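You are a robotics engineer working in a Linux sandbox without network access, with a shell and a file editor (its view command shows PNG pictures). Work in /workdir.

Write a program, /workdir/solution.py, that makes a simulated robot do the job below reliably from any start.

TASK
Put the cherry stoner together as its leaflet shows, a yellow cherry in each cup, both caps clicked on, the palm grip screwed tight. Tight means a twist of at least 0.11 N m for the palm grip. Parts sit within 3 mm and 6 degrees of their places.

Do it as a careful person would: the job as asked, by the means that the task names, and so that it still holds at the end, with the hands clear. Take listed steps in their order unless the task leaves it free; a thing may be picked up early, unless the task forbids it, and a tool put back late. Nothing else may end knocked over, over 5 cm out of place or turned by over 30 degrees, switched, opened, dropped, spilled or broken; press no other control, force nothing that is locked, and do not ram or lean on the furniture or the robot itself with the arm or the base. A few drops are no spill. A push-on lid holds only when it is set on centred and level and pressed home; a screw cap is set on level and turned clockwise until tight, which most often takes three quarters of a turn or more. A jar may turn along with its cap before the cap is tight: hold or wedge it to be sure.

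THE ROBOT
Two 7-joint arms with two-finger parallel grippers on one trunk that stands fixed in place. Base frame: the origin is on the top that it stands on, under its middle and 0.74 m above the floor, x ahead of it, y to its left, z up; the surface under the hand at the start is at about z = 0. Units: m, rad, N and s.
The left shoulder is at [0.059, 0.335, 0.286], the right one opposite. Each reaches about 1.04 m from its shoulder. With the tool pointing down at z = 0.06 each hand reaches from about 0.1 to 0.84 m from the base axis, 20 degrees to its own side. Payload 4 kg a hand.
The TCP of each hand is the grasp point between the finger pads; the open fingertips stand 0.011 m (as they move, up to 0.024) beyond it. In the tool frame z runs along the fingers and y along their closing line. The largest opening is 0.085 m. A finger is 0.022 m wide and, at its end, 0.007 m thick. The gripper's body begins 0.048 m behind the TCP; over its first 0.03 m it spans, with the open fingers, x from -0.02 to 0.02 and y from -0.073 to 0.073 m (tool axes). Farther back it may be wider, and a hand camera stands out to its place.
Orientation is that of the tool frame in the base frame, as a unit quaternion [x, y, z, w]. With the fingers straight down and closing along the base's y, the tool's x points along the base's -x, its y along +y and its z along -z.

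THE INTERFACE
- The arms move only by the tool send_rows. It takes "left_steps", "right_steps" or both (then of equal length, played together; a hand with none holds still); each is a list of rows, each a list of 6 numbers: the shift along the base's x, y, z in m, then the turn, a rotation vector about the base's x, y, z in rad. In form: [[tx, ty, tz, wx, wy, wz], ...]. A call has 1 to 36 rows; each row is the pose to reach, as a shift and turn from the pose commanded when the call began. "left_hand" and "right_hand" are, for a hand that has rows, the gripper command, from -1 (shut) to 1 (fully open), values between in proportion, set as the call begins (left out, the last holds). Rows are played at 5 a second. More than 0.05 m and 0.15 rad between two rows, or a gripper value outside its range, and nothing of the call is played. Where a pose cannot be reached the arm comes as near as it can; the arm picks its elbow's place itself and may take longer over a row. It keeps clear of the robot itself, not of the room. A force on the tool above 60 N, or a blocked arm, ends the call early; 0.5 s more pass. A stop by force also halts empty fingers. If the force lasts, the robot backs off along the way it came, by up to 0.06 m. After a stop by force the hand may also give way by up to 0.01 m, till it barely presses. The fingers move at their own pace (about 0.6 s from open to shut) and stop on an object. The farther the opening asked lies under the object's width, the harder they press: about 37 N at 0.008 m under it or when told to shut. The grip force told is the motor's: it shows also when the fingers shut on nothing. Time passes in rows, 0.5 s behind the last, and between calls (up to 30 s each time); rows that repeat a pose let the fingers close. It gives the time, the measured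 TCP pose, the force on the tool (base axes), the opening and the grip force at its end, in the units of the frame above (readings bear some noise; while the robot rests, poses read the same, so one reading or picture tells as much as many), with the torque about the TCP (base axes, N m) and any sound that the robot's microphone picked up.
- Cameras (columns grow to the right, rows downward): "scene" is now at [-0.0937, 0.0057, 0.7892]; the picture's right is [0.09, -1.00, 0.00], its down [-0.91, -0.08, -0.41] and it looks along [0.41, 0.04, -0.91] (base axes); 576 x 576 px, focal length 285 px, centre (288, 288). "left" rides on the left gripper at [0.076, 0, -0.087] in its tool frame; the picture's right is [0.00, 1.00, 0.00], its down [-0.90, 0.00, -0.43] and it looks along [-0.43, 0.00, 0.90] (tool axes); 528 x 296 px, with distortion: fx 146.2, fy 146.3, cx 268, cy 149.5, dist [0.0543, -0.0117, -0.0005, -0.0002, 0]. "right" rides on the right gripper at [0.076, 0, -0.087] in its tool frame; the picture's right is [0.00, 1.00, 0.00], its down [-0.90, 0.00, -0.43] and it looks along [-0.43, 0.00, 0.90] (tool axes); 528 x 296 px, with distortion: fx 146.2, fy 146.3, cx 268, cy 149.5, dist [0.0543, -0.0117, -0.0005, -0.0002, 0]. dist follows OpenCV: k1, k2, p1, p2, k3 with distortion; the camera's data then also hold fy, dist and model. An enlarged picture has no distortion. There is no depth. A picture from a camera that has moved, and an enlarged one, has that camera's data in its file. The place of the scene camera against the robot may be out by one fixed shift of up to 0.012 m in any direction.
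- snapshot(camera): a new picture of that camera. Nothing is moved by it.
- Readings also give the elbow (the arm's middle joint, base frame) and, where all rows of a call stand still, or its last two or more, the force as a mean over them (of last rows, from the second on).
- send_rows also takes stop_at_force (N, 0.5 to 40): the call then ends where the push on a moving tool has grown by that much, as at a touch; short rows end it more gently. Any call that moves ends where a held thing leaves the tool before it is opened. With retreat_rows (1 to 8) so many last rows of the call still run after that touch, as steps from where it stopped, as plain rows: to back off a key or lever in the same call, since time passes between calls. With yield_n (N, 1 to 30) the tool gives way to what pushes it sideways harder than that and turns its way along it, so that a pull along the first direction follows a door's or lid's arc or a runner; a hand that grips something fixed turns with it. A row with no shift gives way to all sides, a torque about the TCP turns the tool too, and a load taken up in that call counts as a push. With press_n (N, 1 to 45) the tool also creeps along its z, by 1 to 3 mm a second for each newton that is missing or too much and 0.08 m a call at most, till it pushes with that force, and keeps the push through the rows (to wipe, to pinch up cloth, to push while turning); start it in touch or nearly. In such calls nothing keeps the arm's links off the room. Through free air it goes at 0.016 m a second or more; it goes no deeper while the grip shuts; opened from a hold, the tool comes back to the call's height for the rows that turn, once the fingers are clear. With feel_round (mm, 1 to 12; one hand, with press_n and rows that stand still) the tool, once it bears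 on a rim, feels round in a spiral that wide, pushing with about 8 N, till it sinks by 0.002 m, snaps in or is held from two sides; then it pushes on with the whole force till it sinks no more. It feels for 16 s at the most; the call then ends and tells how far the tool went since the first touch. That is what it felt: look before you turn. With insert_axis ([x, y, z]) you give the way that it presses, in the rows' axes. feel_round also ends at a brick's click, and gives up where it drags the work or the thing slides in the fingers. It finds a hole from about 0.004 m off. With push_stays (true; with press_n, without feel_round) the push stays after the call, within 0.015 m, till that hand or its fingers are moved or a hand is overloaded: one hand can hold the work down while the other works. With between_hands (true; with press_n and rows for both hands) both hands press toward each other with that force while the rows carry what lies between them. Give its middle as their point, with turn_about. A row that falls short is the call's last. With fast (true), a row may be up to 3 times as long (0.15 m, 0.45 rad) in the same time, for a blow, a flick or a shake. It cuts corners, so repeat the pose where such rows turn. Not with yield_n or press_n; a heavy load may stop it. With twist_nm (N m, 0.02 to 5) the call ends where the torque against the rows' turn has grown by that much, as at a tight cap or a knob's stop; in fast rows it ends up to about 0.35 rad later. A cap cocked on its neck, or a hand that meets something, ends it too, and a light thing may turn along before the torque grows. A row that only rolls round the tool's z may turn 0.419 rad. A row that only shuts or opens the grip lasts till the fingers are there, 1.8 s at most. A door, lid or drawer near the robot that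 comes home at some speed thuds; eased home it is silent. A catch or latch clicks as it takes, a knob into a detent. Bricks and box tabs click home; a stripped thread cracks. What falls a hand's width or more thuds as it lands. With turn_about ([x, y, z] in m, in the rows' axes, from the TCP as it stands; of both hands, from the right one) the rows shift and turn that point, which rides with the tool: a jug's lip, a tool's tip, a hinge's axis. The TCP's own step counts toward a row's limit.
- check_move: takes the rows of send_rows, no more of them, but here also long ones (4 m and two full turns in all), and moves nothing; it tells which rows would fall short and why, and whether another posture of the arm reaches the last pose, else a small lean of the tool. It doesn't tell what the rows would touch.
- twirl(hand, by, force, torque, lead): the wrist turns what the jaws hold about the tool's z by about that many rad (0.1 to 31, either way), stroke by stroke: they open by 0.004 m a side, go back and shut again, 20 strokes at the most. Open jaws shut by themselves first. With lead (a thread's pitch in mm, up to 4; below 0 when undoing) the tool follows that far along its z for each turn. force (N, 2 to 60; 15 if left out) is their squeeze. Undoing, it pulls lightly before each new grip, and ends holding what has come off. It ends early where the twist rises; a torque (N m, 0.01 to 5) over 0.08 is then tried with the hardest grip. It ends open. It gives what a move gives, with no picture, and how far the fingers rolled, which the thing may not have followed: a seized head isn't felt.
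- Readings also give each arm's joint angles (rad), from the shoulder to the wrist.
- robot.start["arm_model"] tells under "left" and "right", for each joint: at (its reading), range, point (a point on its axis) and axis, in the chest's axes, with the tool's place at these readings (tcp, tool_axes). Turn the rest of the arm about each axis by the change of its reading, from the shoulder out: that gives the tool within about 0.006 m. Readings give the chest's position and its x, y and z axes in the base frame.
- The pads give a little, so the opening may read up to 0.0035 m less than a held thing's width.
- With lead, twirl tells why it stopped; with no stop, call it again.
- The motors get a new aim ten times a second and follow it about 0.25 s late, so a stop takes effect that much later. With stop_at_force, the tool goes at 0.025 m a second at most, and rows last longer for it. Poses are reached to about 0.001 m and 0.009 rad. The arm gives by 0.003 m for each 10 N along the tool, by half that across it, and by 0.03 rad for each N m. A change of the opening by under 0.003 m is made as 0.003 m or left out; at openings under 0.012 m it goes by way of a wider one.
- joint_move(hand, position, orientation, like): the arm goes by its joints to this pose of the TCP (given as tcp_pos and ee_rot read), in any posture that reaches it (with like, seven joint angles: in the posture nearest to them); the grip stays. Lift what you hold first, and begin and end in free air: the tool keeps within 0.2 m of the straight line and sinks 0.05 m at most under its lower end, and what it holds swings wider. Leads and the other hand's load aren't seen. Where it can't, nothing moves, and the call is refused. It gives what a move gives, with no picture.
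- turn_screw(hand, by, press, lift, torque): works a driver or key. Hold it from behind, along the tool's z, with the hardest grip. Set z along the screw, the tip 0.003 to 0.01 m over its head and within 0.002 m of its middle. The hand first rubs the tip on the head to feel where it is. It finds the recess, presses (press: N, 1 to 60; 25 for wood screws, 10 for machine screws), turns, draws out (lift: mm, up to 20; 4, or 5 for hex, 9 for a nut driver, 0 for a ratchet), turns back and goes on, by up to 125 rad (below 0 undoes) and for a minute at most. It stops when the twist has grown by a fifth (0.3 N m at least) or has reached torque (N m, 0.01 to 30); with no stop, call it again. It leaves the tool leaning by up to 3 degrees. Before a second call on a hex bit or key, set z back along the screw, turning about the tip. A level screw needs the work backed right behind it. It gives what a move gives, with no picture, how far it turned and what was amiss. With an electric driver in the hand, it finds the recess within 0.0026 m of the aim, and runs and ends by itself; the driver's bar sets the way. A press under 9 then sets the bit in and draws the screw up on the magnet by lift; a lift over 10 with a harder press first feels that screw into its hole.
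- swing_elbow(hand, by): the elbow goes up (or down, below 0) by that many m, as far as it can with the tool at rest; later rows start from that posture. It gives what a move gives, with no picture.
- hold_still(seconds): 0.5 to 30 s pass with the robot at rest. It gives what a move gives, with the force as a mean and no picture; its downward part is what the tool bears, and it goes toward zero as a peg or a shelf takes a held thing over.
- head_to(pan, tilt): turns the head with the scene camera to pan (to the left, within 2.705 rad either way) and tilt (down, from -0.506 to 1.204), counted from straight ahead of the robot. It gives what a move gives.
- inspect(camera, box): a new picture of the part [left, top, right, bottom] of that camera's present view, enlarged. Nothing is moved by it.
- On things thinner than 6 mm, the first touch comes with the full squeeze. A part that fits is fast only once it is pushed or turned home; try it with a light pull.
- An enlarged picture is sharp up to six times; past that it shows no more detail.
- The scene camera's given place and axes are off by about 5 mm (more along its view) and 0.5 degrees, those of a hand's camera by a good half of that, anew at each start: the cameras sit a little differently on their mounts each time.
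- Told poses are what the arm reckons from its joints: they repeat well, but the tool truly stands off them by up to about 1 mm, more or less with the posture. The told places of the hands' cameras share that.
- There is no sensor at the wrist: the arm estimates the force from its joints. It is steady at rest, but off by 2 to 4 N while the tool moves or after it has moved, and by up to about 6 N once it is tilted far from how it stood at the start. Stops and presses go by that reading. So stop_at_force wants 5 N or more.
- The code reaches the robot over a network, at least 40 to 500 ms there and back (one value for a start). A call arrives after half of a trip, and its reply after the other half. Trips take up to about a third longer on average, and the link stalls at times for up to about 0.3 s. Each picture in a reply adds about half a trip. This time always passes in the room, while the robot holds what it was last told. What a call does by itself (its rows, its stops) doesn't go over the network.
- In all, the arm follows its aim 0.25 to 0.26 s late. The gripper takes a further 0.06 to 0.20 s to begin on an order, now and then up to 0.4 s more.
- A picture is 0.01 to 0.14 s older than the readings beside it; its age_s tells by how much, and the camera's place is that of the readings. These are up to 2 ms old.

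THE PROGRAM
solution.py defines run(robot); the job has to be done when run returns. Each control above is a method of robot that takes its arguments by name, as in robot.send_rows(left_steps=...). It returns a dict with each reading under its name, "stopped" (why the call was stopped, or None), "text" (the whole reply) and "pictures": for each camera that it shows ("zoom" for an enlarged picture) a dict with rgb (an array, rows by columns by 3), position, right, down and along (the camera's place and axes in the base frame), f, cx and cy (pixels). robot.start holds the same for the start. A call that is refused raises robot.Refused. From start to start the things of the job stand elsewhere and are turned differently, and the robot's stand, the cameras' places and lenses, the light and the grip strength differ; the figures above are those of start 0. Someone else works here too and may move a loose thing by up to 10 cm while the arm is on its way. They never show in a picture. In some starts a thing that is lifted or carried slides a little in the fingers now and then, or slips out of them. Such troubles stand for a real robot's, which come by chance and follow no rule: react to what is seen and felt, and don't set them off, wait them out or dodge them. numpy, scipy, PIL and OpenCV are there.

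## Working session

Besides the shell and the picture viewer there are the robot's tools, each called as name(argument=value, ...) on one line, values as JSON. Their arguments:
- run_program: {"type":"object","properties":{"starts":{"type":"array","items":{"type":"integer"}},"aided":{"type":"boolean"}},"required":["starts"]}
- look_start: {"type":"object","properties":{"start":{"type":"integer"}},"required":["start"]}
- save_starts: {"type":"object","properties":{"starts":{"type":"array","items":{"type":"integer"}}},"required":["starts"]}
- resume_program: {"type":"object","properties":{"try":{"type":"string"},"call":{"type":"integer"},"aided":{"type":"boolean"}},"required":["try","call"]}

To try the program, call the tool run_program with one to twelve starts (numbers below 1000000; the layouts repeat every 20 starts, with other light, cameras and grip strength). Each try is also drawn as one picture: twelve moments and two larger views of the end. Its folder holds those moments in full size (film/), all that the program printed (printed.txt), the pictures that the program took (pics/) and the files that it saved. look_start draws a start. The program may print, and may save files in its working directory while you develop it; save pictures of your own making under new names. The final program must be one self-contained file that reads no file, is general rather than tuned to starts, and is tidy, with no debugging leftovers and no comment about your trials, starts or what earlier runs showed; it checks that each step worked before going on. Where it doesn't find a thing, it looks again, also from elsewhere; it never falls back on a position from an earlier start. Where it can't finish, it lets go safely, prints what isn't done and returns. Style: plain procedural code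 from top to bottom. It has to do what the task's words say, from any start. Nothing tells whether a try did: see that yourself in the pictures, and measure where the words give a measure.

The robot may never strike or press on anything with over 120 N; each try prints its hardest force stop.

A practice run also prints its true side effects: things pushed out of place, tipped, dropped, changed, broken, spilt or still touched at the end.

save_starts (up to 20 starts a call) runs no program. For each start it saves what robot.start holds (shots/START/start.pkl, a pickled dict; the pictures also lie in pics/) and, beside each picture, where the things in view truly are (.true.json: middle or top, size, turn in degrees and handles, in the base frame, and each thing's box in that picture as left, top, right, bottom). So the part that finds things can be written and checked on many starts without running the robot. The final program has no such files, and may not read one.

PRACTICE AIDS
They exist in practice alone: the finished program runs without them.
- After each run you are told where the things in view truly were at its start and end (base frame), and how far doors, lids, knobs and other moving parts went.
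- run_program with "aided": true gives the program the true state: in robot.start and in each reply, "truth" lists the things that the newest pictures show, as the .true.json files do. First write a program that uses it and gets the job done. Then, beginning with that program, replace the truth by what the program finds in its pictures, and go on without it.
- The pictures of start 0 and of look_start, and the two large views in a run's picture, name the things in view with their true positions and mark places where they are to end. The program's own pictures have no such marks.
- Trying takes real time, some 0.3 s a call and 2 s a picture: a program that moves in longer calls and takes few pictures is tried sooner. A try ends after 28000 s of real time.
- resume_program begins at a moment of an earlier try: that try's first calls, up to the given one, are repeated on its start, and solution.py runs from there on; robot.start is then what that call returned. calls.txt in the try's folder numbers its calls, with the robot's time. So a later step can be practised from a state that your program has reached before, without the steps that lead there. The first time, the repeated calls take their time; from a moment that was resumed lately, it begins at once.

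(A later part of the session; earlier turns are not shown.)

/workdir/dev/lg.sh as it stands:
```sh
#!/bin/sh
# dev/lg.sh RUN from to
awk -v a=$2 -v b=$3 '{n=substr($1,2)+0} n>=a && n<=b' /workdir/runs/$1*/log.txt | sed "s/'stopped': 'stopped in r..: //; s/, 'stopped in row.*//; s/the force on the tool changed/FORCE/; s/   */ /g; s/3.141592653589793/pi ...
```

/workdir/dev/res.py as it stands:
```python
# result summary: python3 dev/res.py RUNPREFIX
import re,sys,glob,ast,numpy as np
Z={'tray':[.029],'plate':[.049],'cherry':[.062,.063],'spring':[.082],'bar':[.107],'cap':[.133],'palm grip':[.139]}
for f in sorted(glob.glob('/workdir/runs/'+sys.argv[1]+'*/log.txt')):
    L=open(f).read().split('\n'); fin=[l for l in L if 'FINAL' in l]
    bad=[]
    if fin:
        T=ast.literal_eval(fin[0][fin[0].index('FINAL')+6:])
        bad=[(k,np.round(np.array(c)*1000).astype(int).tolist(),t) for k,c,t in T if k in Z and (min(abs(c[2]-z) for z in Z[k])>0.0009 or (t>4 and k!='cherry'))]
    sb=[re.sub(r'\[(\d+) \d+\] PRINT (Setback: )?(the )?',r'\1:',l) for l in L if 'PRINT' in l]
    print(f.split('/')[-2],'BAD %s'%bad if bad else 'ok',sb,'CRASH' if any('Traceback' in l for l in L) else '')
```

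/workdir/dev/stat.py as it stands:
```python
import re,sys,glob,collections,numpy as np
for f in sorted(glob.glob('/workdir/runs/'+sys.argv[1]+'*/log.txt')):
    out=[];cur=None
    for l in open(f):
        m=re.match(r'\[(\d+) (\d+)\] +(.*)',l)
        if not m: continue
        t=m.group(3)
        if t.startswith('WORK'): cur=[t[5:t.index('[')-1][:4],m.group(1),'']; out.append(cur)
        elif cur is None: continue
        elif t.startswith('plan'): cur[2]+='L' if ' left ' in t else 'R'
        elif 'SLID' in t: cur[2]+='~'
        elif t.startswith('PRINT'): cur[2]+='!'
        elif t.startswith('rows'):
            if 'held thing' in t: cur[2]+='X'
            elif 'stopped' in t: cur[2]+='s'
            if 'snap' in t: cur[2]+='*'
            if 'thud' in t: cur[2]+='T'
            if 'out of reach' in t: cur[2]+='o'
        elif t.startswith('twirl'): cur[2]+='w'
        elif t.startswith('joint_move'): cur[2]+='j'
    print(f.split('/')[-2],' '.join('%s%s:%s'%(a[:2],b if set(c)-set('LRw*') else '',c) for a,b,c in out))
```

run_program(starts=[90,91,92,93,94,95,97,100,118,139], aided=true)

```text
start 90: the program ran to its end; ended at 895 s after 376 calls; force stops 0; side effects: none; picture: runs/033_start90/film.png
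truly, at the start (base frame, m): stone tray middle [0.442, 0.516, 0.012], turned -93.0 degrees; cup plate middle [0.262, 0.124, 0.005], turned -88.0 degrees; yellow cherry middle [0.309, 0.569, 0.012], turned -149.0 degrees; yellow cherry middle [0.144, 0.218, 0.012], turned 138.0 degrees; yellow cherry middle [0.504, 0.392, 0.012], turned 56.0 degrees; yellow cherry middle [0.253, 0.141, 0.022], turned 52.0 degrees; return spring middle [0.281, -0.161, 0.028], turned -31.0 degrees; return spring middle [0.18, 0.011, 0.028], turned 55.0 degrees; punch bar middle [0.484, 0.142, 0.037], turned -101.0 degrees; post cap middle [0.515, -0.054, 0.01], turned 56.0 degrees; post cap middle [0.549, -0.11, 0.01], turned 127.0 degrees; palm grip middle [0.258, -0.103, 0.017], turned 39.0 degrees; stoner base middle [0.358, 0.18, 0.068], turned -90.0 degrees; spring holder middle [0.428, -0.07, 0.016], turned -90.0 degrees; punch bar holder middle [0.484, 0.142, 0.023], turned -101.0 degrees; cherry holder middle [0.318, 0.44, 0.007], turned -90.0 degrees
truly, at the end (base frame, m): stone tray middle [0.358, 0.179, 0.029], turned -90.0 degrees; cup plate middle [0.357, 0.18, 0.049], turned -90.0 degrees; yellow cherry middle [0.357, 0.26, 0.063], turned 27.0 degrees; yellow cherry middle [0.357, 0.164, 0.063], turned -147.0 degrees; yellow cherry middle [0.357, 0.196, 0.063], turned -118.0 degrees; yellow cherry middle [0.357, 0.1, 0.063], turned 118.0 degrees; yellow cherry middle [0.357, 0.132, 0.063], turned -38.0 degrees; yellow cherry middle [0.357, 0.228, 0.063], turned -143.0 degrees; return spring middle [0.359, 0.296, 0.082], turned -91.0 degrees; return spring middle [0.357, 0.064, 0.082], turned 11.0 degrees; punch bar middle [0.358, 0.179, 0.107], turned -90.0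 degrees; post cap middle [0.358, 0.296, 0.133], turned -3.0 degrees; post cap middle [0.358, 0.064, 0.133], turned -159.0 degrees; palm grip middle [0.358, 0.179, 0.139], turned -140.0 degrees; planter tank middle [0.433, -0.56, 0.034], turned -90.0 degrees; herb planter leaflet middle [0.647, -0.56, 0.133], turned -90.0 degrees

start 91: the program ran to its end; ended at 706 s after 370 calls; force stops 0; side effects: none; picture: runs/033_start91/film.png
truly, at the start (base frame, m): stone tray middle [0.613, 0.3, 0.012], turned -156.0 degrees; cup plate middle [0.269, -0.069, 0.005], turned -86.0 degrees; yellow cherry middle [0.278, 0.12, 0.012], turned 158.0 degrees; yellow cherry middle [0.122, 0.111, 0.012], turned -10.0 degrees; yellow cherry middle [0.239, 0.237, 0.012], turned -62.0 degrees; yellow cherry middle [0.148, 0.284, 0.012], turned 74.0 degrees; yellow cherry middle [0.445, 0.244, 0.012], turned -143.0 degrees; yellow cherry middle [0.143, 0.048, 0.012], turned 86.0 degrees; return spring middle [0.202, -0.069, 0.028], turned 48.0 degrees; return spring middle [0.256, -0.144, 0.038], turned -72.0 degrees; punch bar middle [0.485, -0.014, 0.037], turned -92.0 degrees; post cap middle [0.277, -0.242, 0.01], turned 159.0 degrees; palm grip middle [0.282, -0.296, 0.017], turned -157.0 degrees; cherry stoner leaflet middle [0.625, -0.052, 0.133], turned -90.0 degrees; spring holder middle [0.428, -0.27, 0.016], turned -90.0 degrees; cherry holder middle [0.318, 0.24, 0.007], turned -90.0 degrees
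truly, at the end (base frame, m): stone tray middle [0.357, -0.021, 0.029], turned 90.0 degrees; cup plate middle [0.357, -0.02, 0.049], turned -90.0 degrees; yellow cherry middle [0.357, -0.004, 0.063], turned -82.0 degrees; yellow cherry middle [0.357, -0.036, 0.063], turned -113.0 degrees; yellow cherry middle [0.357, 0.028, 0.063], turned -168.0 degrees; yellow cherry middle [0.357, 0.06, 0.063], turned -153.0 degrees; yellow cherry middle [0.357, -0.1, 0.063], turned -53.0 degrees; yellow cherry middle [0.357, -0.068, 0.063], turned 177.0 degrees; return spring middle [0.358, 0.096, 0.082], turned 33.0 degrees; return spring middle [0.358, -0.136, 0.082], turned -116.0 degrees; punch bar middle [0.358, -0.02, 0.107], turned -90.0 degrees; post cap middle [0.358, -0.136, 0.133], turned -125.0 degrees; post cap middle [0.358, 0.096, 0.133], turned -150.0 degrees; palm grip middle [0.358, -0.02, 0.139], turned -155.0 degrees; blue chive pot middle [0.438, -0.535, 0.057], turned -90.0 degrees; yellow thyme pot middle [0.298, -0.53, 0.044], turned -90.0 degrees

start 92: the program ran to its end; ended at 848 s after 374 calls; force stops 0; side effects: none; picture: runs/033_start92/film.png
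truly, at the start (base frame, m): stone tray middle [0.455, 0.28, 0.012], turned -87.0 degrees; cup plate middle [0.271, -0.026, 0.005], turned -87.0 degrees; yellow cherry middle [0.196, 0.262, 0.012], turned 92.0 degrees; yellow cherry middle [0.193, 0.02, 0.012], turned -143.0 degrees; yellow cherry middle [0.531, 0.271, 0.012], turned 82.0 degrees; yellow cherry middle [0.264, -0.045, 0.022], turned -94.0 degrees; yellow cherry middle [0.385, 0.353, 0.012], turned -73.0 degrees; yellow cherry middle [0.215, 0.211, 0.012], turned -81.0 degrees; return spring middle [0.249, -0.184, 0.028], turned -12.0 degrees; return spring middle [0.326, -0.354, 0.028], turned 98.0 degrees; punch bar middle [0.467, -0.007, 0.037], turned -85.0 degrees; post cap middle [0.257, -0.281, 0.01], turned 22.0 degrees; post cap middle [0.404, -0.182, 0.01], turned 24.0 degrees; palm grip middle [0.126, -0.077, 0.017], turned 135.0 degrees; cherry holder middle [0.318, 0.24, 0.007], turned -90.0 degrees; spring holder middle [0.428, -0.27, 0.016], turned -90.0 degrees
truly, at the end (base frame, m): stone tray middle [0.358, -0.021, 0.029], turned -90.0 degrees; cup plate middle [0.357, -0.021, 0.049], turned -90.0 degrees; yellow cherry middle [0.357, 0.059, 0.063], turned -59.0 degrees; yellow cherry middle [0.357, -0.037, 0.063], turned 96.0 degrees; yellow cherry middle [0.357, -0.101, 0.063], turned 142.0 degrees; yellow cherry middle [0.357, -0.069, 0.063], turned -65.0 degrees; yellow cherry middle [0.357, -0.005, 0.063], turned 169.0 degrees; yellow cherry middle [0.357, 0.027, 0.063], turned 23.0 degrees; return spring middle [0.357, -0.136, 0.082], turned -58.0 degrees; return spring middle [0.358, 0.096, 0.082], turned 98.0 degrees; punch bar middle [0.358, -0.02, 0.107], turned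 -90.0 degrees; post cap middle [0.358, 0.096, 0.133], turned -158.0 degrees; post cap middle [0.358, -0.136, 0.133], turned -97.0 degrees; palm grip middle [0.358, -0.02, 0.139], turned -43.0 degrees; blue chive pot middle [0.438, -0.535, 0.057], turned -90.0 degrees; yellow thyme pot middle [0.298, -0.53, 0.044], turned -90.0 degrees

start 93: the program ran to its end; ended at 863 s after 407 calls; force stops 0; side effects: none; picture: runs/033_start93/film.png
truly, at the start (base frame, m): stone tray middle [0.398, 0.317, 0.012], turned -89.0 degrees; cup plate middle [0.197, 0.043, 0.005], turned -89.0 degrees; yellow cherry middle [0.082, 0.077, 0.012], turned -154.0 degrees; yellow cherry middle [0.442, 0.169, 0.012], turned -69.0 degrees; yellow cherry middle [0.12, 0.223, 0.012], turned 38.0 degrees; yellow cherry middle [0.332, 0.316, 0.012], turned -73.0 degrees; yellow cherry middle [0.474, 0.285, 0.012], turned -171.0 degrees; yellow cherry middle [0.135, 0.104, 0.012], turned -98.0 degrees; return spring middle [0.276, -0.238, 0.028], turned -151.0 degrees; return spring middle [0.184, -0.117, 0.028], turned 76.0 degrees; punch bar middle [0.401, 0.003, 0.037], turned -90.0 degrees; post cap middle [0.348, 0.196, 0.01], turned 180.0 degrees; post cap middle [0.232, -0.313, 0.01], turned 148.0 degrees; palm grip middle [0.098, -0.204, 0.017], turned 155.0 degrees; cherry stoner leaflet middle [0.578, -0.006, 0.133], turned -89.0 degrees; punch bar holder middle [0.401, 0.003, 0.023], turned -90.0 degrees
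truly, at the end (base frame, m): stone tray middle [0.308, 0.03, 0.029], turned -90.0 degrees; cup plate middle [0.307, 0.03, 0.049], turned -90.0 degrees; yellow cherry middle [0.307, 0.014, 0.063], turned -109.0 degrees; yellow cherry middle [0.307, -0.018, 0.063], turned 7.0 degrees; yellow cherry middle [0.307, 0.078, 0.063], turned -143.0 degrees; yellow cherry middle [0.307, 0.11, 0.063], turned -166.0 degrees; yellow cherry middle [0.307, -0.05, 0.063], turned -82.0 degrees; yellow cherry middle [0.307, 0.046, 0.063], turned 156.0 degrees; return spring middle [0.307, 0.146, 0.082], turned 29.0 degrees; return spring middle [0.308, -0.085, 0.082], turned -104.0 degrees; punch bar middle [0.308, 0.031, 0.107], turned -90.0 degrees; post cap middle [0.308, 0.146, 0.133], turned 115.0 degrees; post cap middle [0.308, -0.086, 0.133], turned -2.0 degrees; palm grip middle [0.308, 0.031, 0.139], turned 111.0 degrees; blue chive pot middle [0.388, -0.485, 0.057], turned -90.0 degrees; herb planter leaflet middle [0.597, -0.71, 0.133], turned -90.0 degrees

start 94: the program ran to its end; ended at 897 s after 430 calls; force stops 0; side effects: none; picture: runs/033_start94/film.png
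truly, at the start (base frame, m): stone tray middle [0.508, 0.287, 0.012], turned -35.0 degrees; cup plate middle [0.251, -0.058, 0.005], turned -87.0 degrees; yellow cherry middle [0.141, 0.026, 0.012], turned -63.0 degrees; yellow cherry middle [0.447, 0.163, 0.012], turned -138.0 degrees; yellow cherry middle [0.284, -0.021, 0.012], turned -94.0 degrees; yellow cherry middle [0.224, 0.202, 0.012], turned 137.0 degrees; yellow cherry middle [0.236, 0.349, 0.012], turned 49.0 degrees; yellow cherry middle [0.35, 0.389, 0.012], turned 176.0 degrees; return spring middle [0.265, -0.157, 0.038], turned 15.0 degrees; return spring middle [0.18, -0.186, 0.028], turned 112.0 degrees; punch bar middle [0.473, -0.02, 0.037], turned -90.0 degrees; post cap middle [0.523, -0.047, 0.01], turned -177.0 degrees; post cap middle [0.426, -0.074, 0.01], turned 97.0 degrees; palm grip middle [0.233, -0.269, 0.017], turned 179.0 degrees; punch bar holder middle [0.473, -0.02, 0.023], turned -90.0 degrees; cherry stoner leaflet middle [0.647, -0.02, 0.133], turned -90.0 degrees
truly, at the end (base frame, m): stone tray middle [0.357, -0.02, 0.029], turned -90.0 degrees; cup plate middle [0.357, -0.02, 0.049], turned -90.0 degrees; yellow cherry middle [0.357, -0.036, 0.063], turned 131.0 degrees; yellow cherry middle [0.358, -0.1, 0.063], turned -124.0 degrees; yellow cherry middle [0.358, -0.068, 0.063], turned 160.0 degrees; yellow cherry middle [0.357, -0.004, 0.063], turned 21.0 degrees; yellow cherry middle [0.357, 0.06, 0.063], turned 35.0 degrees; yellow cherry middle [0.357, 0.028, 0.063], turned -125.0 degrees; return spring middle [0.357, -0.136, 0.082], turned -30.0 degrees; return spring middle [0.357, 0.096, 0.082], turned -23.0 degrees; punch bar middle [0.357, -0.02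, 0.107], turned -90.0 degrees; post cap middle [0.358, -0.136, 0.133], turned 4.0 degrees; post cap middle [0.358, 0.096, 0.133], turned -38.0 degrees; palm grip middle [0.357, -0.02, 0.139], turned 136.0 degrees; blue chive pot middle [0.438, -0.535, 0.057], turned -90.0 degrees; yellow thyme pot middle [0.298, -0.53, 0.044], turned -90.0 degrees

start 95: the program ran to its end; ended at 713 s after 379 calls; force stops 0; side effects: none; picture: runs/033_start95/film.png
truly, at the start (base frame, m): stone tray middle [0.435, 0.322, 0.012], turned 90.0 degrees; cup plate middle [0.214, -0.065, 0.005], turned -88.0 degrees; yellow cherry middle [0.206, -0.075, 0.022], turned 72.0 degrees; yellow cherry middle [0.177, 0.167, 0.012], turned 39.0 degrees; yellow cherry middle [0.355, 0.362, 0.012], turned -45.0 degrees; yellow cherry middle [0.124, 0.117, 0.012], turned -80.0 degrees; yellow cherry middle [0.103, 0.059, 0.012], turned -57.0 degrees; yellow cherry middle [0.194, 0.104, 0.012], turned -131.0 degrees; return spring middle [0.143, -0.16, 0.028], turned 134.0 degrees; return spring middle [0.423, -0.166, 0.04], turned -81.0 degrees; punch bar middle [0.442, 0.047, 0.037], turned -95.0 degrees; post cap middle [0.272, -0.145, 0.01], turned 44.0 degrees; post cap middle [0.453, -0.113, 0.01], turned -106.0 degrees; palm grip middle [0.131, -0.07, 0.017], turned -3.0 degrees; spring holder middle [0.433, -0.211, 0.016], turned -64.0 degrees; cherry stoner leaflet middle [0.601, 0.019, 0.133], turned -90.0 degrees
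truly, at the end (base frame, m): stone tray middle [0.307, 0.03, 0.029], turned 90.0 degrees; cup plate middle [0.308, 0.031, 0.049], turned -90.0 degrees; yellow cherry middle [0.308, -0.049, 0.063], turned -176.0 degrees; yellow cherry middle [0.308, 0.079, 0.063], turned -77.0 degrees; yellow cherry middle [0.308, 0.111, 0.063], turned 19.0 degrees; yellow cherry middle [0.308, 0.047, 0.063], turned 145.0 degrees; yellow cherry middle [0.308, -0.017, 0.063], turned 15.0 degrees; yellow cherry middle [0.308, 0.015, 0.063], turned 82.0 degrees; return spring middle [0.308, 0.146, 0.082], turned 119.0 degrees; return spring middle [0.308, -0.087, 0.082], turned 99.0 degrees; punch bar middle [0.307, 0.03, 0.107], turned -90.0 degrees; post cap middle [0.308, 0.146, 0.133], turned 179.0 degrees; post cap middle [0.308, -0.086, 0.133], turned -46.0 degrees; palm grip middle [0.307, 0.03, 0.139], turned 178.0 degrees; blue chive pot middle [0.388, -0.485, 0.057], turned -90.0 degrees; herb planter leaflet middle [0.597, -0.71, 0.133], turned -90.0 degrees

start 97: the program ran to its end; ended at 815 s after 371 calls; force stops 0; side effects: none; picture: runs/033_start97/film.png
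truly, at the start (base frame, m): stone tray middle [0.493, 0.276, 0.012], turned -86.0 degrees; cup plate middle [0.261, -0.096, 0.005], turned -90.0 degrees; yellow cherry middle [0.406, 0.218, 0.012], turned -9.0 degrees; yellow cherry middle [0.375, 0.344, 0.012], turned -162.0 degrees; yellow cherry middle [0.275, -0.101, 0.022], turned 104.0 degrees; yellow cherry middle [0.189, 0.353, 0.012], turned -47.0 degrees; yellow cherry middle [0.222, 0.155, 0.012], turned 174.0 degrees; yellow cherry middle [0.195, -0.054, 0.012], turned 137.0 degrees; return spring middle [0.518, -0.16, 0.028], turned 35.0 degrees; return spring middle [0.201, -0.294, 0.028], turned -116.0 degrees; punch bar middle [0.458, 0.015, 0.037], turned -81.0 degrees; post cap middle [0.267, -0.382, 0.01], turned 45.0 degrees; post cap middle [0.475, -0.145, 0.01], turned -180.0 degrees; palm grip middle [0.196, -0.139, 0.017], turned -30.0 degrees; cherry holder middle [0.318, 0.24, 0.007], turned -90.0 degrees; cherry stoner leaflet middle [0.646, -0.048, 0.133], turned -91.0 degrees
truly, at the end (base frame, m): stone tray middle [0.358, -0.02, 0.029], turned -90.0 degrees; cup plate middle [0.358, -0.021, 0.049], turned -90.0 degrees; yellow cherry middle [0.358, -0.069, 0.063], turned -53.0 degrees; yellow cherry middle [0.358, 0.027, 0.063], turned -148.0 degrees; yellow cherry middle [0.358, -0.101, 0.063], turned -16.0 degrees; yellow cherry middle [0.358, 0.059, 0.063], turned 74.0 degrees; yellow cherry middle [0.358, -0.005, 0.063], turned 22.0 degrees; yellow cherry middle [0.358, -0.037, 0.063], turned -72.0 degrees; return spring middle [0.358, -0.136, 0.082], turned -114.0 degrees; return spring middle [0.358, 0.097, 0.082], turned -71.0 degrees; punch bar middle [0.358, -0.02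, 0.107], turned -90.0 degrees; post cap middle [0.358, -0.136, 0.133], turned 25.0 degrees; post cap middle [0.358, 0.096, 0.133], turned 121.0 degrees; palm grip middle [0.358, -0.02, 0.139], turned 151.0 degrees; blue chive pot middle [0.438, -0.535, 0.057], turned -90.0 degrees; orange basil pot middle [0.388, -0.445, 0.046], turned -90.0 degrees

start 100: the program ran to its end; ended at 893 s after 472 calls; force stops 0; side effects: none; picture: runs/033_start100/film.png
truly, at the start (base frame, m): stone tray middle [0.463, 0.284, 0.012], turned -103.0 degrees; cup plate middle [0.253, -0.02, 0.005], turned -90.0 degrees; yellow cherry middle [0.288, -0.007, 0.012], turned -93.0 degrees; yellow cherry middle [0.383, 0.297, 0.012], turned -138.0 degrees; yellow cherry middle [0.27, -0.06, 0.022], turned 40.0 degrees; yellow cherry middle [0.123, 0.23, 0.012], turned 119.0 degrees; yellow cherry middle [0.271, -0.134, 0.022], turned 75.0 degrees; yellow cherry middle [0.17, 0.094, 0.012], turned -156.0 degrees; return spring middle [0.283, -0.334, 0.028], turned -68.0 degrees; return spring middle [0.271, -0.173, 0.028], turned -133.0 degrees; punch bar middle [0.486, -0.016, 0.037], turned 84.0 degrees; post cap middle [0.142, -0.027, 0.01], turned -132.0 degrees; post cap middle [0.48, -0.299, 0.01], turned 25.0 degrees; palm grip middle [0.149, -0.148, 0.017], turned 62.0 degrees; punch bar holder middle [0.49, 0.015, 0.023], turned -96.0 degrees; cherry holder middle [0.318, 0.24, 0.007], turned -90.0 degrees
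truly, at the end (base frame, m): stone tray middle [0.358, -0.02, 0.029], turned -90.0 degrees; cup plate middle [0.358, -0.021, 0.049], turned -90.0 degrees; yellow cherry middle [0.358, -0.037, 0.063], turned 164.0 degrees; yellow cherry middle [0.358, 0.059, 0.063], turned 135.0 degrees; yellow cherry middle [0.358, -0.069, 0.063], turned -169.0 degrees; yellow cherry middle [0.358, 0.027, 0.063], turned -125.0 degrees; yellow cherry middle [0.358, -0.101, 0.063], turned 120.0 degrees; yellow cherry middle [0.358, -0.005, 0.063], turned 52.0 degrees; return spring middle [0.358, 0.095, 0.082], turned 37.0 degrees; return spring middle [0.357, -0.136, 0.082], turned 46.0 degrees; punch bar middle [0.358, -0.02, 0.107], turned 90.0 degrees; post cap middle [0.358, 0.096, 0.133], turned -131.0 degrees; post cap middle [0.358, -0.136, 0.133], turned -125.0 degrees; palm grip middle [0.358, -0.02, 0.139], turned -71.0 degrees; blue chive pot middle [0.438, -0.535, 0.057], turned -90.0 degrees; orange basil pot middle [0.388, -0.445, 0.046], turned -90.0 degrees
Setback: the cap is not where it was.

start 118: the program ran to its end; ended at 1057 s after 471 calls; force stops 0; side effects: none; picture: runs/033_start118/film.png
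truly, at the start (base frame, m): stone tray middle [0.348, 0.245, 0.012], turned -90.0 degrees; cup plate middle [0.171, -0.102, 0.005], turned -92.0 degrees; yellow cherry middle [0.457, 0.232, 0.012], turned -103.0 degrees; yellow cherry middle [0.273, 0.138, 0.012], turned 3.0 degrees; yellow cherry middle [0.172, -0.011, 0.022], turned 38.0 degrees; yellow cherry middle [0.136, 0.108, 0.012], turned 147.0 degrees; yellow cherry middle [0.418, 0.151, 0.012], turned 179.0 degrees; yellow cherry middle [0.53, 0.266, 0.012], turned 83.0 degrees; return spring middle [0.18, -0.091, 0.038], turned -177.0 degrees; return spring middle [0.329, -0.14, 0.028], turned -70.0 degrees; punch bar middle [0.095, -0.114, 0.012], turned 87.0 degrees; post cap middle [0.394, -0.17, 0.01], turned 27.0 degrees; post cap middle [0.346, -0.181, 0.01], turned -30.0 degrees; palm grip middle [0.411, -0.396, 0.017], turned -129.0 degrees; cherry stoner leaflet middle [0.547, -0.02, 0.133], turned -90.0 degrees; punch bar holder middle [0.373, -0.02, 0.023], turned -90.0 degrees
truly, at the end (base frame, m): stone tray middle [0.257, -0.021, 0.029], turned -90.0 degrees; cup plate middle [0.257, -0.02, 0.049], turned -90.0 degrees; yellow cherry middle [0.258, -0.068, 0.063], turned -72.0 degrees; yellow cherry middle [0.257, 0.06, 0.063], turned 11.0 degrees; yellow cherry middle [0.257, -0.004, 0.063], turned -51.0 degrees; yellow cherry middle [0.257, 0.028, 0.063], turned 40.0 degrees; yellow cherry middle [0.258, -0.1, 0.063], turned -78.0 degrees; yellow cherry middle [0.257, -0.036, 0.063], turned -37.0 degrees; return spring middle [0.258, -0.137, 0.082], turned -12.0 degrees; return spring middle [0.258, 0.096, 0.082], turned -84.0 degrees; punch bar middle [0.258, -0.021, 0.107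], turned 90.0 degrees; post cap middle [0.258, -0.136, 0.133], turned -62.0 degrees; post cap middle [0.258, 0.096, 0.133], turned -74.0 degrees; palm grip middle [0.258, -0.021, 0.139], turned 162.0 degrees; blue chive pot middle [0.338, -0.535, 0.057], turned -90.0 degrees; herb planter leaflet middle [0.547, -0.76, 0.133], turned -90.0 degrees
Setback: the palm grip is not where it was.

start 139: the program ran to its end; ended at 966 s after 504 calls; force stops 0; side effects: none; picture: runs/033_start139/film.png
truly, at the start (base frame, m): stone tray middle [0.454, 0.341, 0.012], turned -89.0 degrees; cup plate middle [0.226, 0.013, 0.005], turned -106.0 degrees; yellow cherry middle [0.216, 0.354, 0.012], turned -28.0 degrees; yellow cherry middle [0.218, 0.235, 0.012], turned -3.0 degrees; yellow cherry middle [0.318, 0.452, 0.012], turned -56.0 degrees; yellow cherry middle [0.264, 0.222, 0.012], turned 86.0 degrees; yellow cherry middle [0.609, 0.329, 0.012], turned 138.0 degrees; yellow cherry middle [0.515, 0.258, 0.012], turned 150.0 degrees; return spring middle [0.333, -0.25, 0.028], turned 135.0 degrees; return spring middle [0.521, -0.132, 0.028], turned -133.0 degrees; punch bar middle [0.246, 0.04, 0.022], turned -72.0 degrees; post cap middle [0.567, -0.271, 0.01], turned -41.0 degrees; post cap middle [0.493, -0.243, 0.01], turned 109.0 degrees; palm grip middle [0.127, -0.075, 0.017], turned -99.0 degrees; stoner base middle [0.358, 0.08, 0.068], turned -90.0 degrees; cherry holder middle [0.318, 0.34, 0.007], turned -90.0 degrees
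truly, at the end (base frame, m): stone tray middle [0.358, 0.08, 0.029], turned -90.0 degrees; cup plate middle [0.358, 0.08, 0.049], turned -90.0 degrees; yellow cherry middle [0.358, 0.16, 0.063], turned -125.0 degrees; yellow cherry middle [0.358, 0.096, 0.063], turned -107.0 degrees; yellow cherry middle [0.358, 0.128, 0.063], turned -9.0 degrees; yellow cherry middle [0.358, 0.064, 0.063], turned -47.0 degrees; yellow cherry middle [0.358, 0.032, 0.063], turned -1.0 degrees; yellow cherry middle [0.357, 0.0, 0.063], turned -123.0 degrees; return spring middle [0.358, 0.195, 0.082], turned -57.0 degrees; return spring middle [0.358, -0.037, 0.082], turned 76.0 degrees; punch bar middle [0.358, 0.079, 0.107], turned 90.0 degrees; post cap middle [0.358, 0.196, 0.133], turned 49.0 degrees; post cap middle [0.358, -0.036, 0.133], turned -159.0 degrees; palm grip middle [0.358, 0.079, 0.139], turned 81.0 degrees; planter tank middle [0.433, -0.66, 0.034], turned -90.0 degrees; herb planter leaflet middle [0.647, -0.66, 0.133], turned -90.0 degrees
Setback: there is no room for the bar.
Setback: the spring has slipped.
```

```bash
cd /workdir; python3 dev/res.py 033; python3 dev/stat.py 033
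```

```text
033_start100 ok ['337:cap is not where it was.'] 
033_start118 ok ['385:palm grip is not where it was.'] 
033_start139 BAD [('spring', [358, 195, 82], 180)] ['87:there is no room for the bar.', '319:spring has slipped.'] 
033_start90 ok [] 
033_start91 ok [] 
033_start92 ok [] 
033_start93 ok [] 
033_start94 ok [] 
033_start95 ok [] 
033_start97 ok [] 
033_start100 tr:L pl:L pl:R pl:R ch:L ch:R ch:R ch:R ch:R ch:L sp245:Lss sp:L ba:R ca333:R! ca405:Rs* ca425:Ls* pa:Lwww
033_start118 tr:R pl:L pl:L pl:L ch:L ch:L ch:L ch:L ch:R ch:R sp:L sp:R ba:R ca340:Rss* ca361:Rs* pa381:R! pa444:Rswww
033_start139 tr:L pl75:Ls!sss pl:L ch:L ch:L ch:R ch:R ch:L ch:L sp:R sp309:LXT! sp:L ba:R ca:R* ca:R* pa477:Lswww
033_start90 tr:L pl:R pl:R ch:L ch:R ch:L ch:R ch:L ch:L sp:R sp:L ba:L ca:R* ca:R* pa348:Lswww
033_start91 tr:L pl:L pl:L ch:L ch:R ch:R ch:R ch:R ch:R sp:L sp:L ba:R ca:L* ca:L* pa343:Lswww
033_start92 tr:L pl:R pl:R ch:L ch:R ch:R ch:L ch:R ch:R sp:L sp:R ba:R ca307:Rs* ca327:Ls* pa:Lwww
033_start93 tr48:Lssssss~ pl:R ch:L ch:L ch:R ch:R ch:R ch:L sp:L sp289:Ls ba:L ca:L* ca:L* pa:Lwww
033_start94 tr48:Lsssss~s pl:L pl:R ch:L ch:R ch:R ch:R ch:L ch:R sp:L sp:L ba:R ca364:Rs* ca:R* pa:Lwww
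033_start95 tr48:Ls~s pl:L pl:L ch:L ch:R ch:R ch:R ch:R ch:L sp:R sp:L ba283:L~ ca313:Rs* ca333:Ls* pa:Lwww
033_start97 tr:L pl:L pl:L ch:L ch:L ch:L ch:R ch:L ch:R sp:R sp:L ba:L ca303:Rs* ca:R* pa:Lwww
```

```bash
cd /workdir && sh dev/lg.sh 033_start139 75 105 150 | grep -v "hand=1.0"; echo; sh dev/lg.sh 033_start93 48 115 140 | grep -v "hand=1.0\|offset\|stock"
```

```text
[75 105] in_place True tray match 0.74 moved [0.9, 0.7, 1.2] turned [0, 0.0, 0.0] (3 pics to #56)
[75 105] WORK plate [0.0, 0.0, 44.0]
[75 105] plan bar left cost 1.60 (32, 0, pi) gap 30.0 from [271.3, 48.0, 22.0] to [510.6, 362.5, 29.0]
[76 109] rows left 7 hand=-0.29 -> [246.0, 6.5, 109.2] gap 30.1 F [-0.6, 0.3, 0.2] 
[78 109] confirm bar match 0.79 moved [0.6, 1.7, 0.9] turned [0, 0, 0.1] (2 pics to #58)
[79 113] rows left 3 stop=8.0 -> [247.7, 8.7, 38.5] gap 30.1 F [-0.7, 0.2, 1.1] 
[81 113] confirm bar match 0.73 moved [0.1, -0.3, 2.0] turned [0, 0.0, -0.1] (2 pics to #60)
[82 114] rows left 1 hand=-1.0 -> [247.8, 8.6, 38.8] gap 11.9 F [-0.2, -0.2, 1.7] 
[83 118] rows left 2 stop=15 -> [247.8, 8.6, 109.5] gap 11.9 F [-1.1, 0.8, -2.4] 
[84 122] rows left 20 -> [510.9, 362.6, 189.6] gap 11.9 F [-0.6, 0.0, -1.7] 
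[85 127] rows left 2 stop=8.0 -> [510.7, 362.4, 98.8] gap 11.9 F [-0.2, 0.3, -1.2] 
[86 130] rows left 2 stop=8.0 -> [511.0, 363.0, 42.4] gap 11.9 F [0.2, 0.4, -2.4] {FORCE '
[87 133] rows left 2 stop=8.0 -> [510.3, 362.3, 99.1] gap 11.9 F [-0.8, 0.4, -2.7] 
[87 133] PRINT Setback: there is no room for the bar.
[88 140] rows left 32 -> [249.2, -132.8, 189.5] gap 11.9 F [-0.9, 1.4, -2.5] sw 0.81 
[89 145] rows left 2 stop=8.0 -> [249.4, -131.8, 98.7] gap 11.9 F [0.8, 0.9, -1.5] sw 0.81 
[90 148] rows left 2 stop=8.0 -> [249.6, -132.2, 42.4] gap 11.9 F [-0.3, 1.9, -1.3] sw 0.81 {FORCE '
[91 151] rows left 2 stop=8.0 -> [249.2, -132.4, 98.9] gap 11.9 F [0.0, 0.6, -2.0] sw 0.82 
[92 155] rows left 15 -> [152.2, 51.9, 189.5] gap 11.9 F [-0.2, 0.0, -1.9] 
[93 159] rows left 2 stop=8.0 -> [152.3, 51.8, 98.3] gap 11.9 F [-1.8, -0.3, -2.6] 
[94 162] rows left 2 stop=8.0 -> [151.8, 51.9, 42.4] gap 11.9 F [-0.3, 0.6, -1.5] {FORCE '
[95 165] rows left 2 stop=8.0 -> [151.9, 52.6, 98.6] gap 11.9 F [0.5, 0.1, -3.5] 
[96 169] rows left 2 stop=8.0 -> [152.7, 52.2, 42.1] gap 11.9 F [0.9, 0.0, -2.2] {FORCE '
[97 170] rows left 1 hand=-0.51 -> [152.7, 52.3, 42.1] gap 21.7 F [0.0, 0.2, -0.2] 
[98 173] rows left 2 stop=8.0 -> [152.1, 52.5, 112.2] gap 21.7 F [0.5, 0.2, -0.8] 

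[48 50] calibrate (np.float64(0.1357602019330932), 694) 2.9s
[48 50] WORK tray [0.0, 0.0, 17.0]
[49 85] rows left 20 hand=0.55 -> [307.2, 30.0, 186.6] gap 66.3 F [1.3, 2.1, 1.4] 
[51 85] confirm base match 0.94 moved [0.8, 1.4, 0.0] turned [0.0, 0.0, 0.1] (2 pics to #42)
[51 85] plan tray left cost 0.32 (0, 0, 0) gap 66.0 from [395.5, 318.7, 2.3] to [306.8, 30.3, 43.7]
[52 90] rows left 11 hand=0.55 -> [409.1, 319.5, 144.8] gap 66.3 F [1.8, 0.2, -0.1] 
[53 92] rows left 1 stop=8.0 -> [408.7, 318.9, 98.2] gap 66.3 F [1.1, 0.6, 0.3] 
[55 92] confirm tray match 0.90 moved [0.2, -0.1, -0.8] turned [0.0, 0.0, 0.0] (2 pics to #44)
[56 97] rows left 3 stop=8.0 -> [399.6, 318.5, 29.2] gap 66.3 F [2.6, 1.3, 1.1] 
[58 97] confirm tray match 0.93 moved [0.2, 0.2, -0.9] turned [0, 0, -0.1] (2 pics to #46)
[59 100] rows left 1 hand=-1.0 -> [398.9, 318.5, 29.2] gap 49.5 F [2.2, 1.0, 3.4] 
[60 104] rows left 2 stop=15 -> [406.0, 318.6, 98.7] gap 49.5 F [1.0, 1.3, 0.1] 
[61 108] rows left 12 -> [307.1, 31.1, 187.0] gap 49.5 F [2.1, 0.7, 1.4] 
[64 108] load tray match 0.84 moved [0.3, 0.0, -1.0] turned [0.0, 0.0, 0.0] (3 pics to #49) 
[65 108] confirm base match 0.92 moved [-0.8, 0.5, 0] turned [0, 0, 0] (1 pics to #50)
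[66 116] rows left 4 stop=8.0 -> [307.6, 31.4, 59.1] gap 49.5 F [1.6, 2.1, -0.1] 
[69 116] load tray match 0.81 moved [0, 0, -2.3] turned [0, 0.0, 0.0] (3 pics to #53) 
[69 116] feel to [307.6, 31.4, 44.2]
[70 121] rows left 10 stop=6.0 -> [307.3, 31.4, 49.2] gap 49.5 F [2.3, 0.7, 1.6] {FORCE '
[73 121] load tray match 0.79 moved [-0.2, 0, -1.3] turned [0.1, 0.0, 0] (3 pics to #56) 
[74 124] rows left 1 stop=12 -> [307.8, 31.9, 63.3] gap 49.5 F [0.4, 0.6, -0.7] 
[75 126] rows left 2 stop=8.0 -> [306.4, 31.6, 59.3] gap 49.5 F [-0.4, 1.9, -0.1] 
[78 126] load tray match 0.81 moved [-0.1, 0, -2.1] turned [-0.2, 0, 0.0] (3 pics to #59) 
[78 126] feel to [305.9, 31.4, 44.2]
[79 130] rows left 11 stop=6.0 -> [306.2, 31.0, 49.4] gap 49.5 F [2.3, -1.1, 1.5] {FORCE '
[82 130] load tray match 0.79 moved [0.1, 0, -1.6] turned [-0.5, 0, 0.0] (3 pics to #62) 
[83 134] rows left 1 stop=12 -> [305.9, 31.5, 63.1] gap 49.5 F [1.5, 0.5, -2.1] 
[84 135] rows left 2 stop=8.0 -> [309.1, 31.3, 59.3] gap 49.5 F [1.4, -0.1, 1.4] 
[87 135] load tray match 0.82 moved [0, 0, -1.9] turned [-0.7, 0, 0.0] (3 pics to #65) 
[87 135] feel to [309.3, 31.4, 44.2]
[88 139] rows left 11 stop=6.0 -> [308.5, 31.3, 51.0] gap 49.5 F [2.1, 2.5, 1.2] {FORCE '
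[91 139] load tray match 0.82 moved [0.1, 0, -2.3] turned [-0.4, 0, 0] (3 pics to #68) 
[92 142] rows left 1 stop=12 -> [310.1, 31.9, 63.0] gap 49.5 F [0.7, 1.7, -0.2] 
[93 144] rows left 2 stop=8.0 -> [308.4, 31.1, 59.5] gap 49.5 F [0.8, 1.0, 0.1] 
[96 144] load tray match 0.84 moved [-0.3, 0, -2.2] turned [-0.5, 0, 0] (3 pics to #71) 
[96 144] feel to [307.6, 31.4, 44.2]
[97 149] rows left 11 stop=6.0 -> [307.3, 31.7, 49.1] gap 49.5 F [0.8, 1.9, 1.2] {FORCE '
[100 149] load tray match 0.79 moved [0.1, 0, -1.9] turned [-0.3, 0, 0] (3 pics to #74) 
[101 152] rows left 1 stop=12 -> [308.2, 31.2, 63.5] gap 49.5 F [2.5, -0.2, -1.6] 
[102 153] rows left 2 stop=8.0 -> [307.6, 33.2, 59.3] gap 49.5 F [1.8, 0.8, -0.1] 
[105 153] load tray match 0.84 moved [0.0, 0, -2.5] turned [-0.3, 0, 0] (3 pics to #77) 
[105 153] feel to [307.6, 33.1, 44.2]
[106 158] rows left 11 stop=6.0 -> [307.9, 32.5, 48.5] gap 48.5 F [0.3, -1.4, -0.6] {FORCE '
[109 158] load tray match 0.80 moved [0.1, 0.0, -1.0] turned [1.2, 0.0, 0] (3 pics to #80) 
[110 161] rows left 1 stop=12 -> [308.0, 34.1, 64.4] gap 48.5 F [0.9, 1.9, 0.1] 
[111 163] rows left 2 stop=8.0 -> [307.6, 29.6, 58.8] gap 48.5 F [0.9, 0.3, 0.7] 
[114 163] load tray match 0.81 moved [0.1, 0.0, -0.6] turned [1.1, 0.0, 0] (3 pics to #83) 
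[114 163] feel to [307.6, 29.7, 44.2]
[115 167] rows left 10 stop=6.0 -> [307.9, 30.3, 48.6] gap 47.9 F [0.5, 1.6, 1.4] {FORCE '
```

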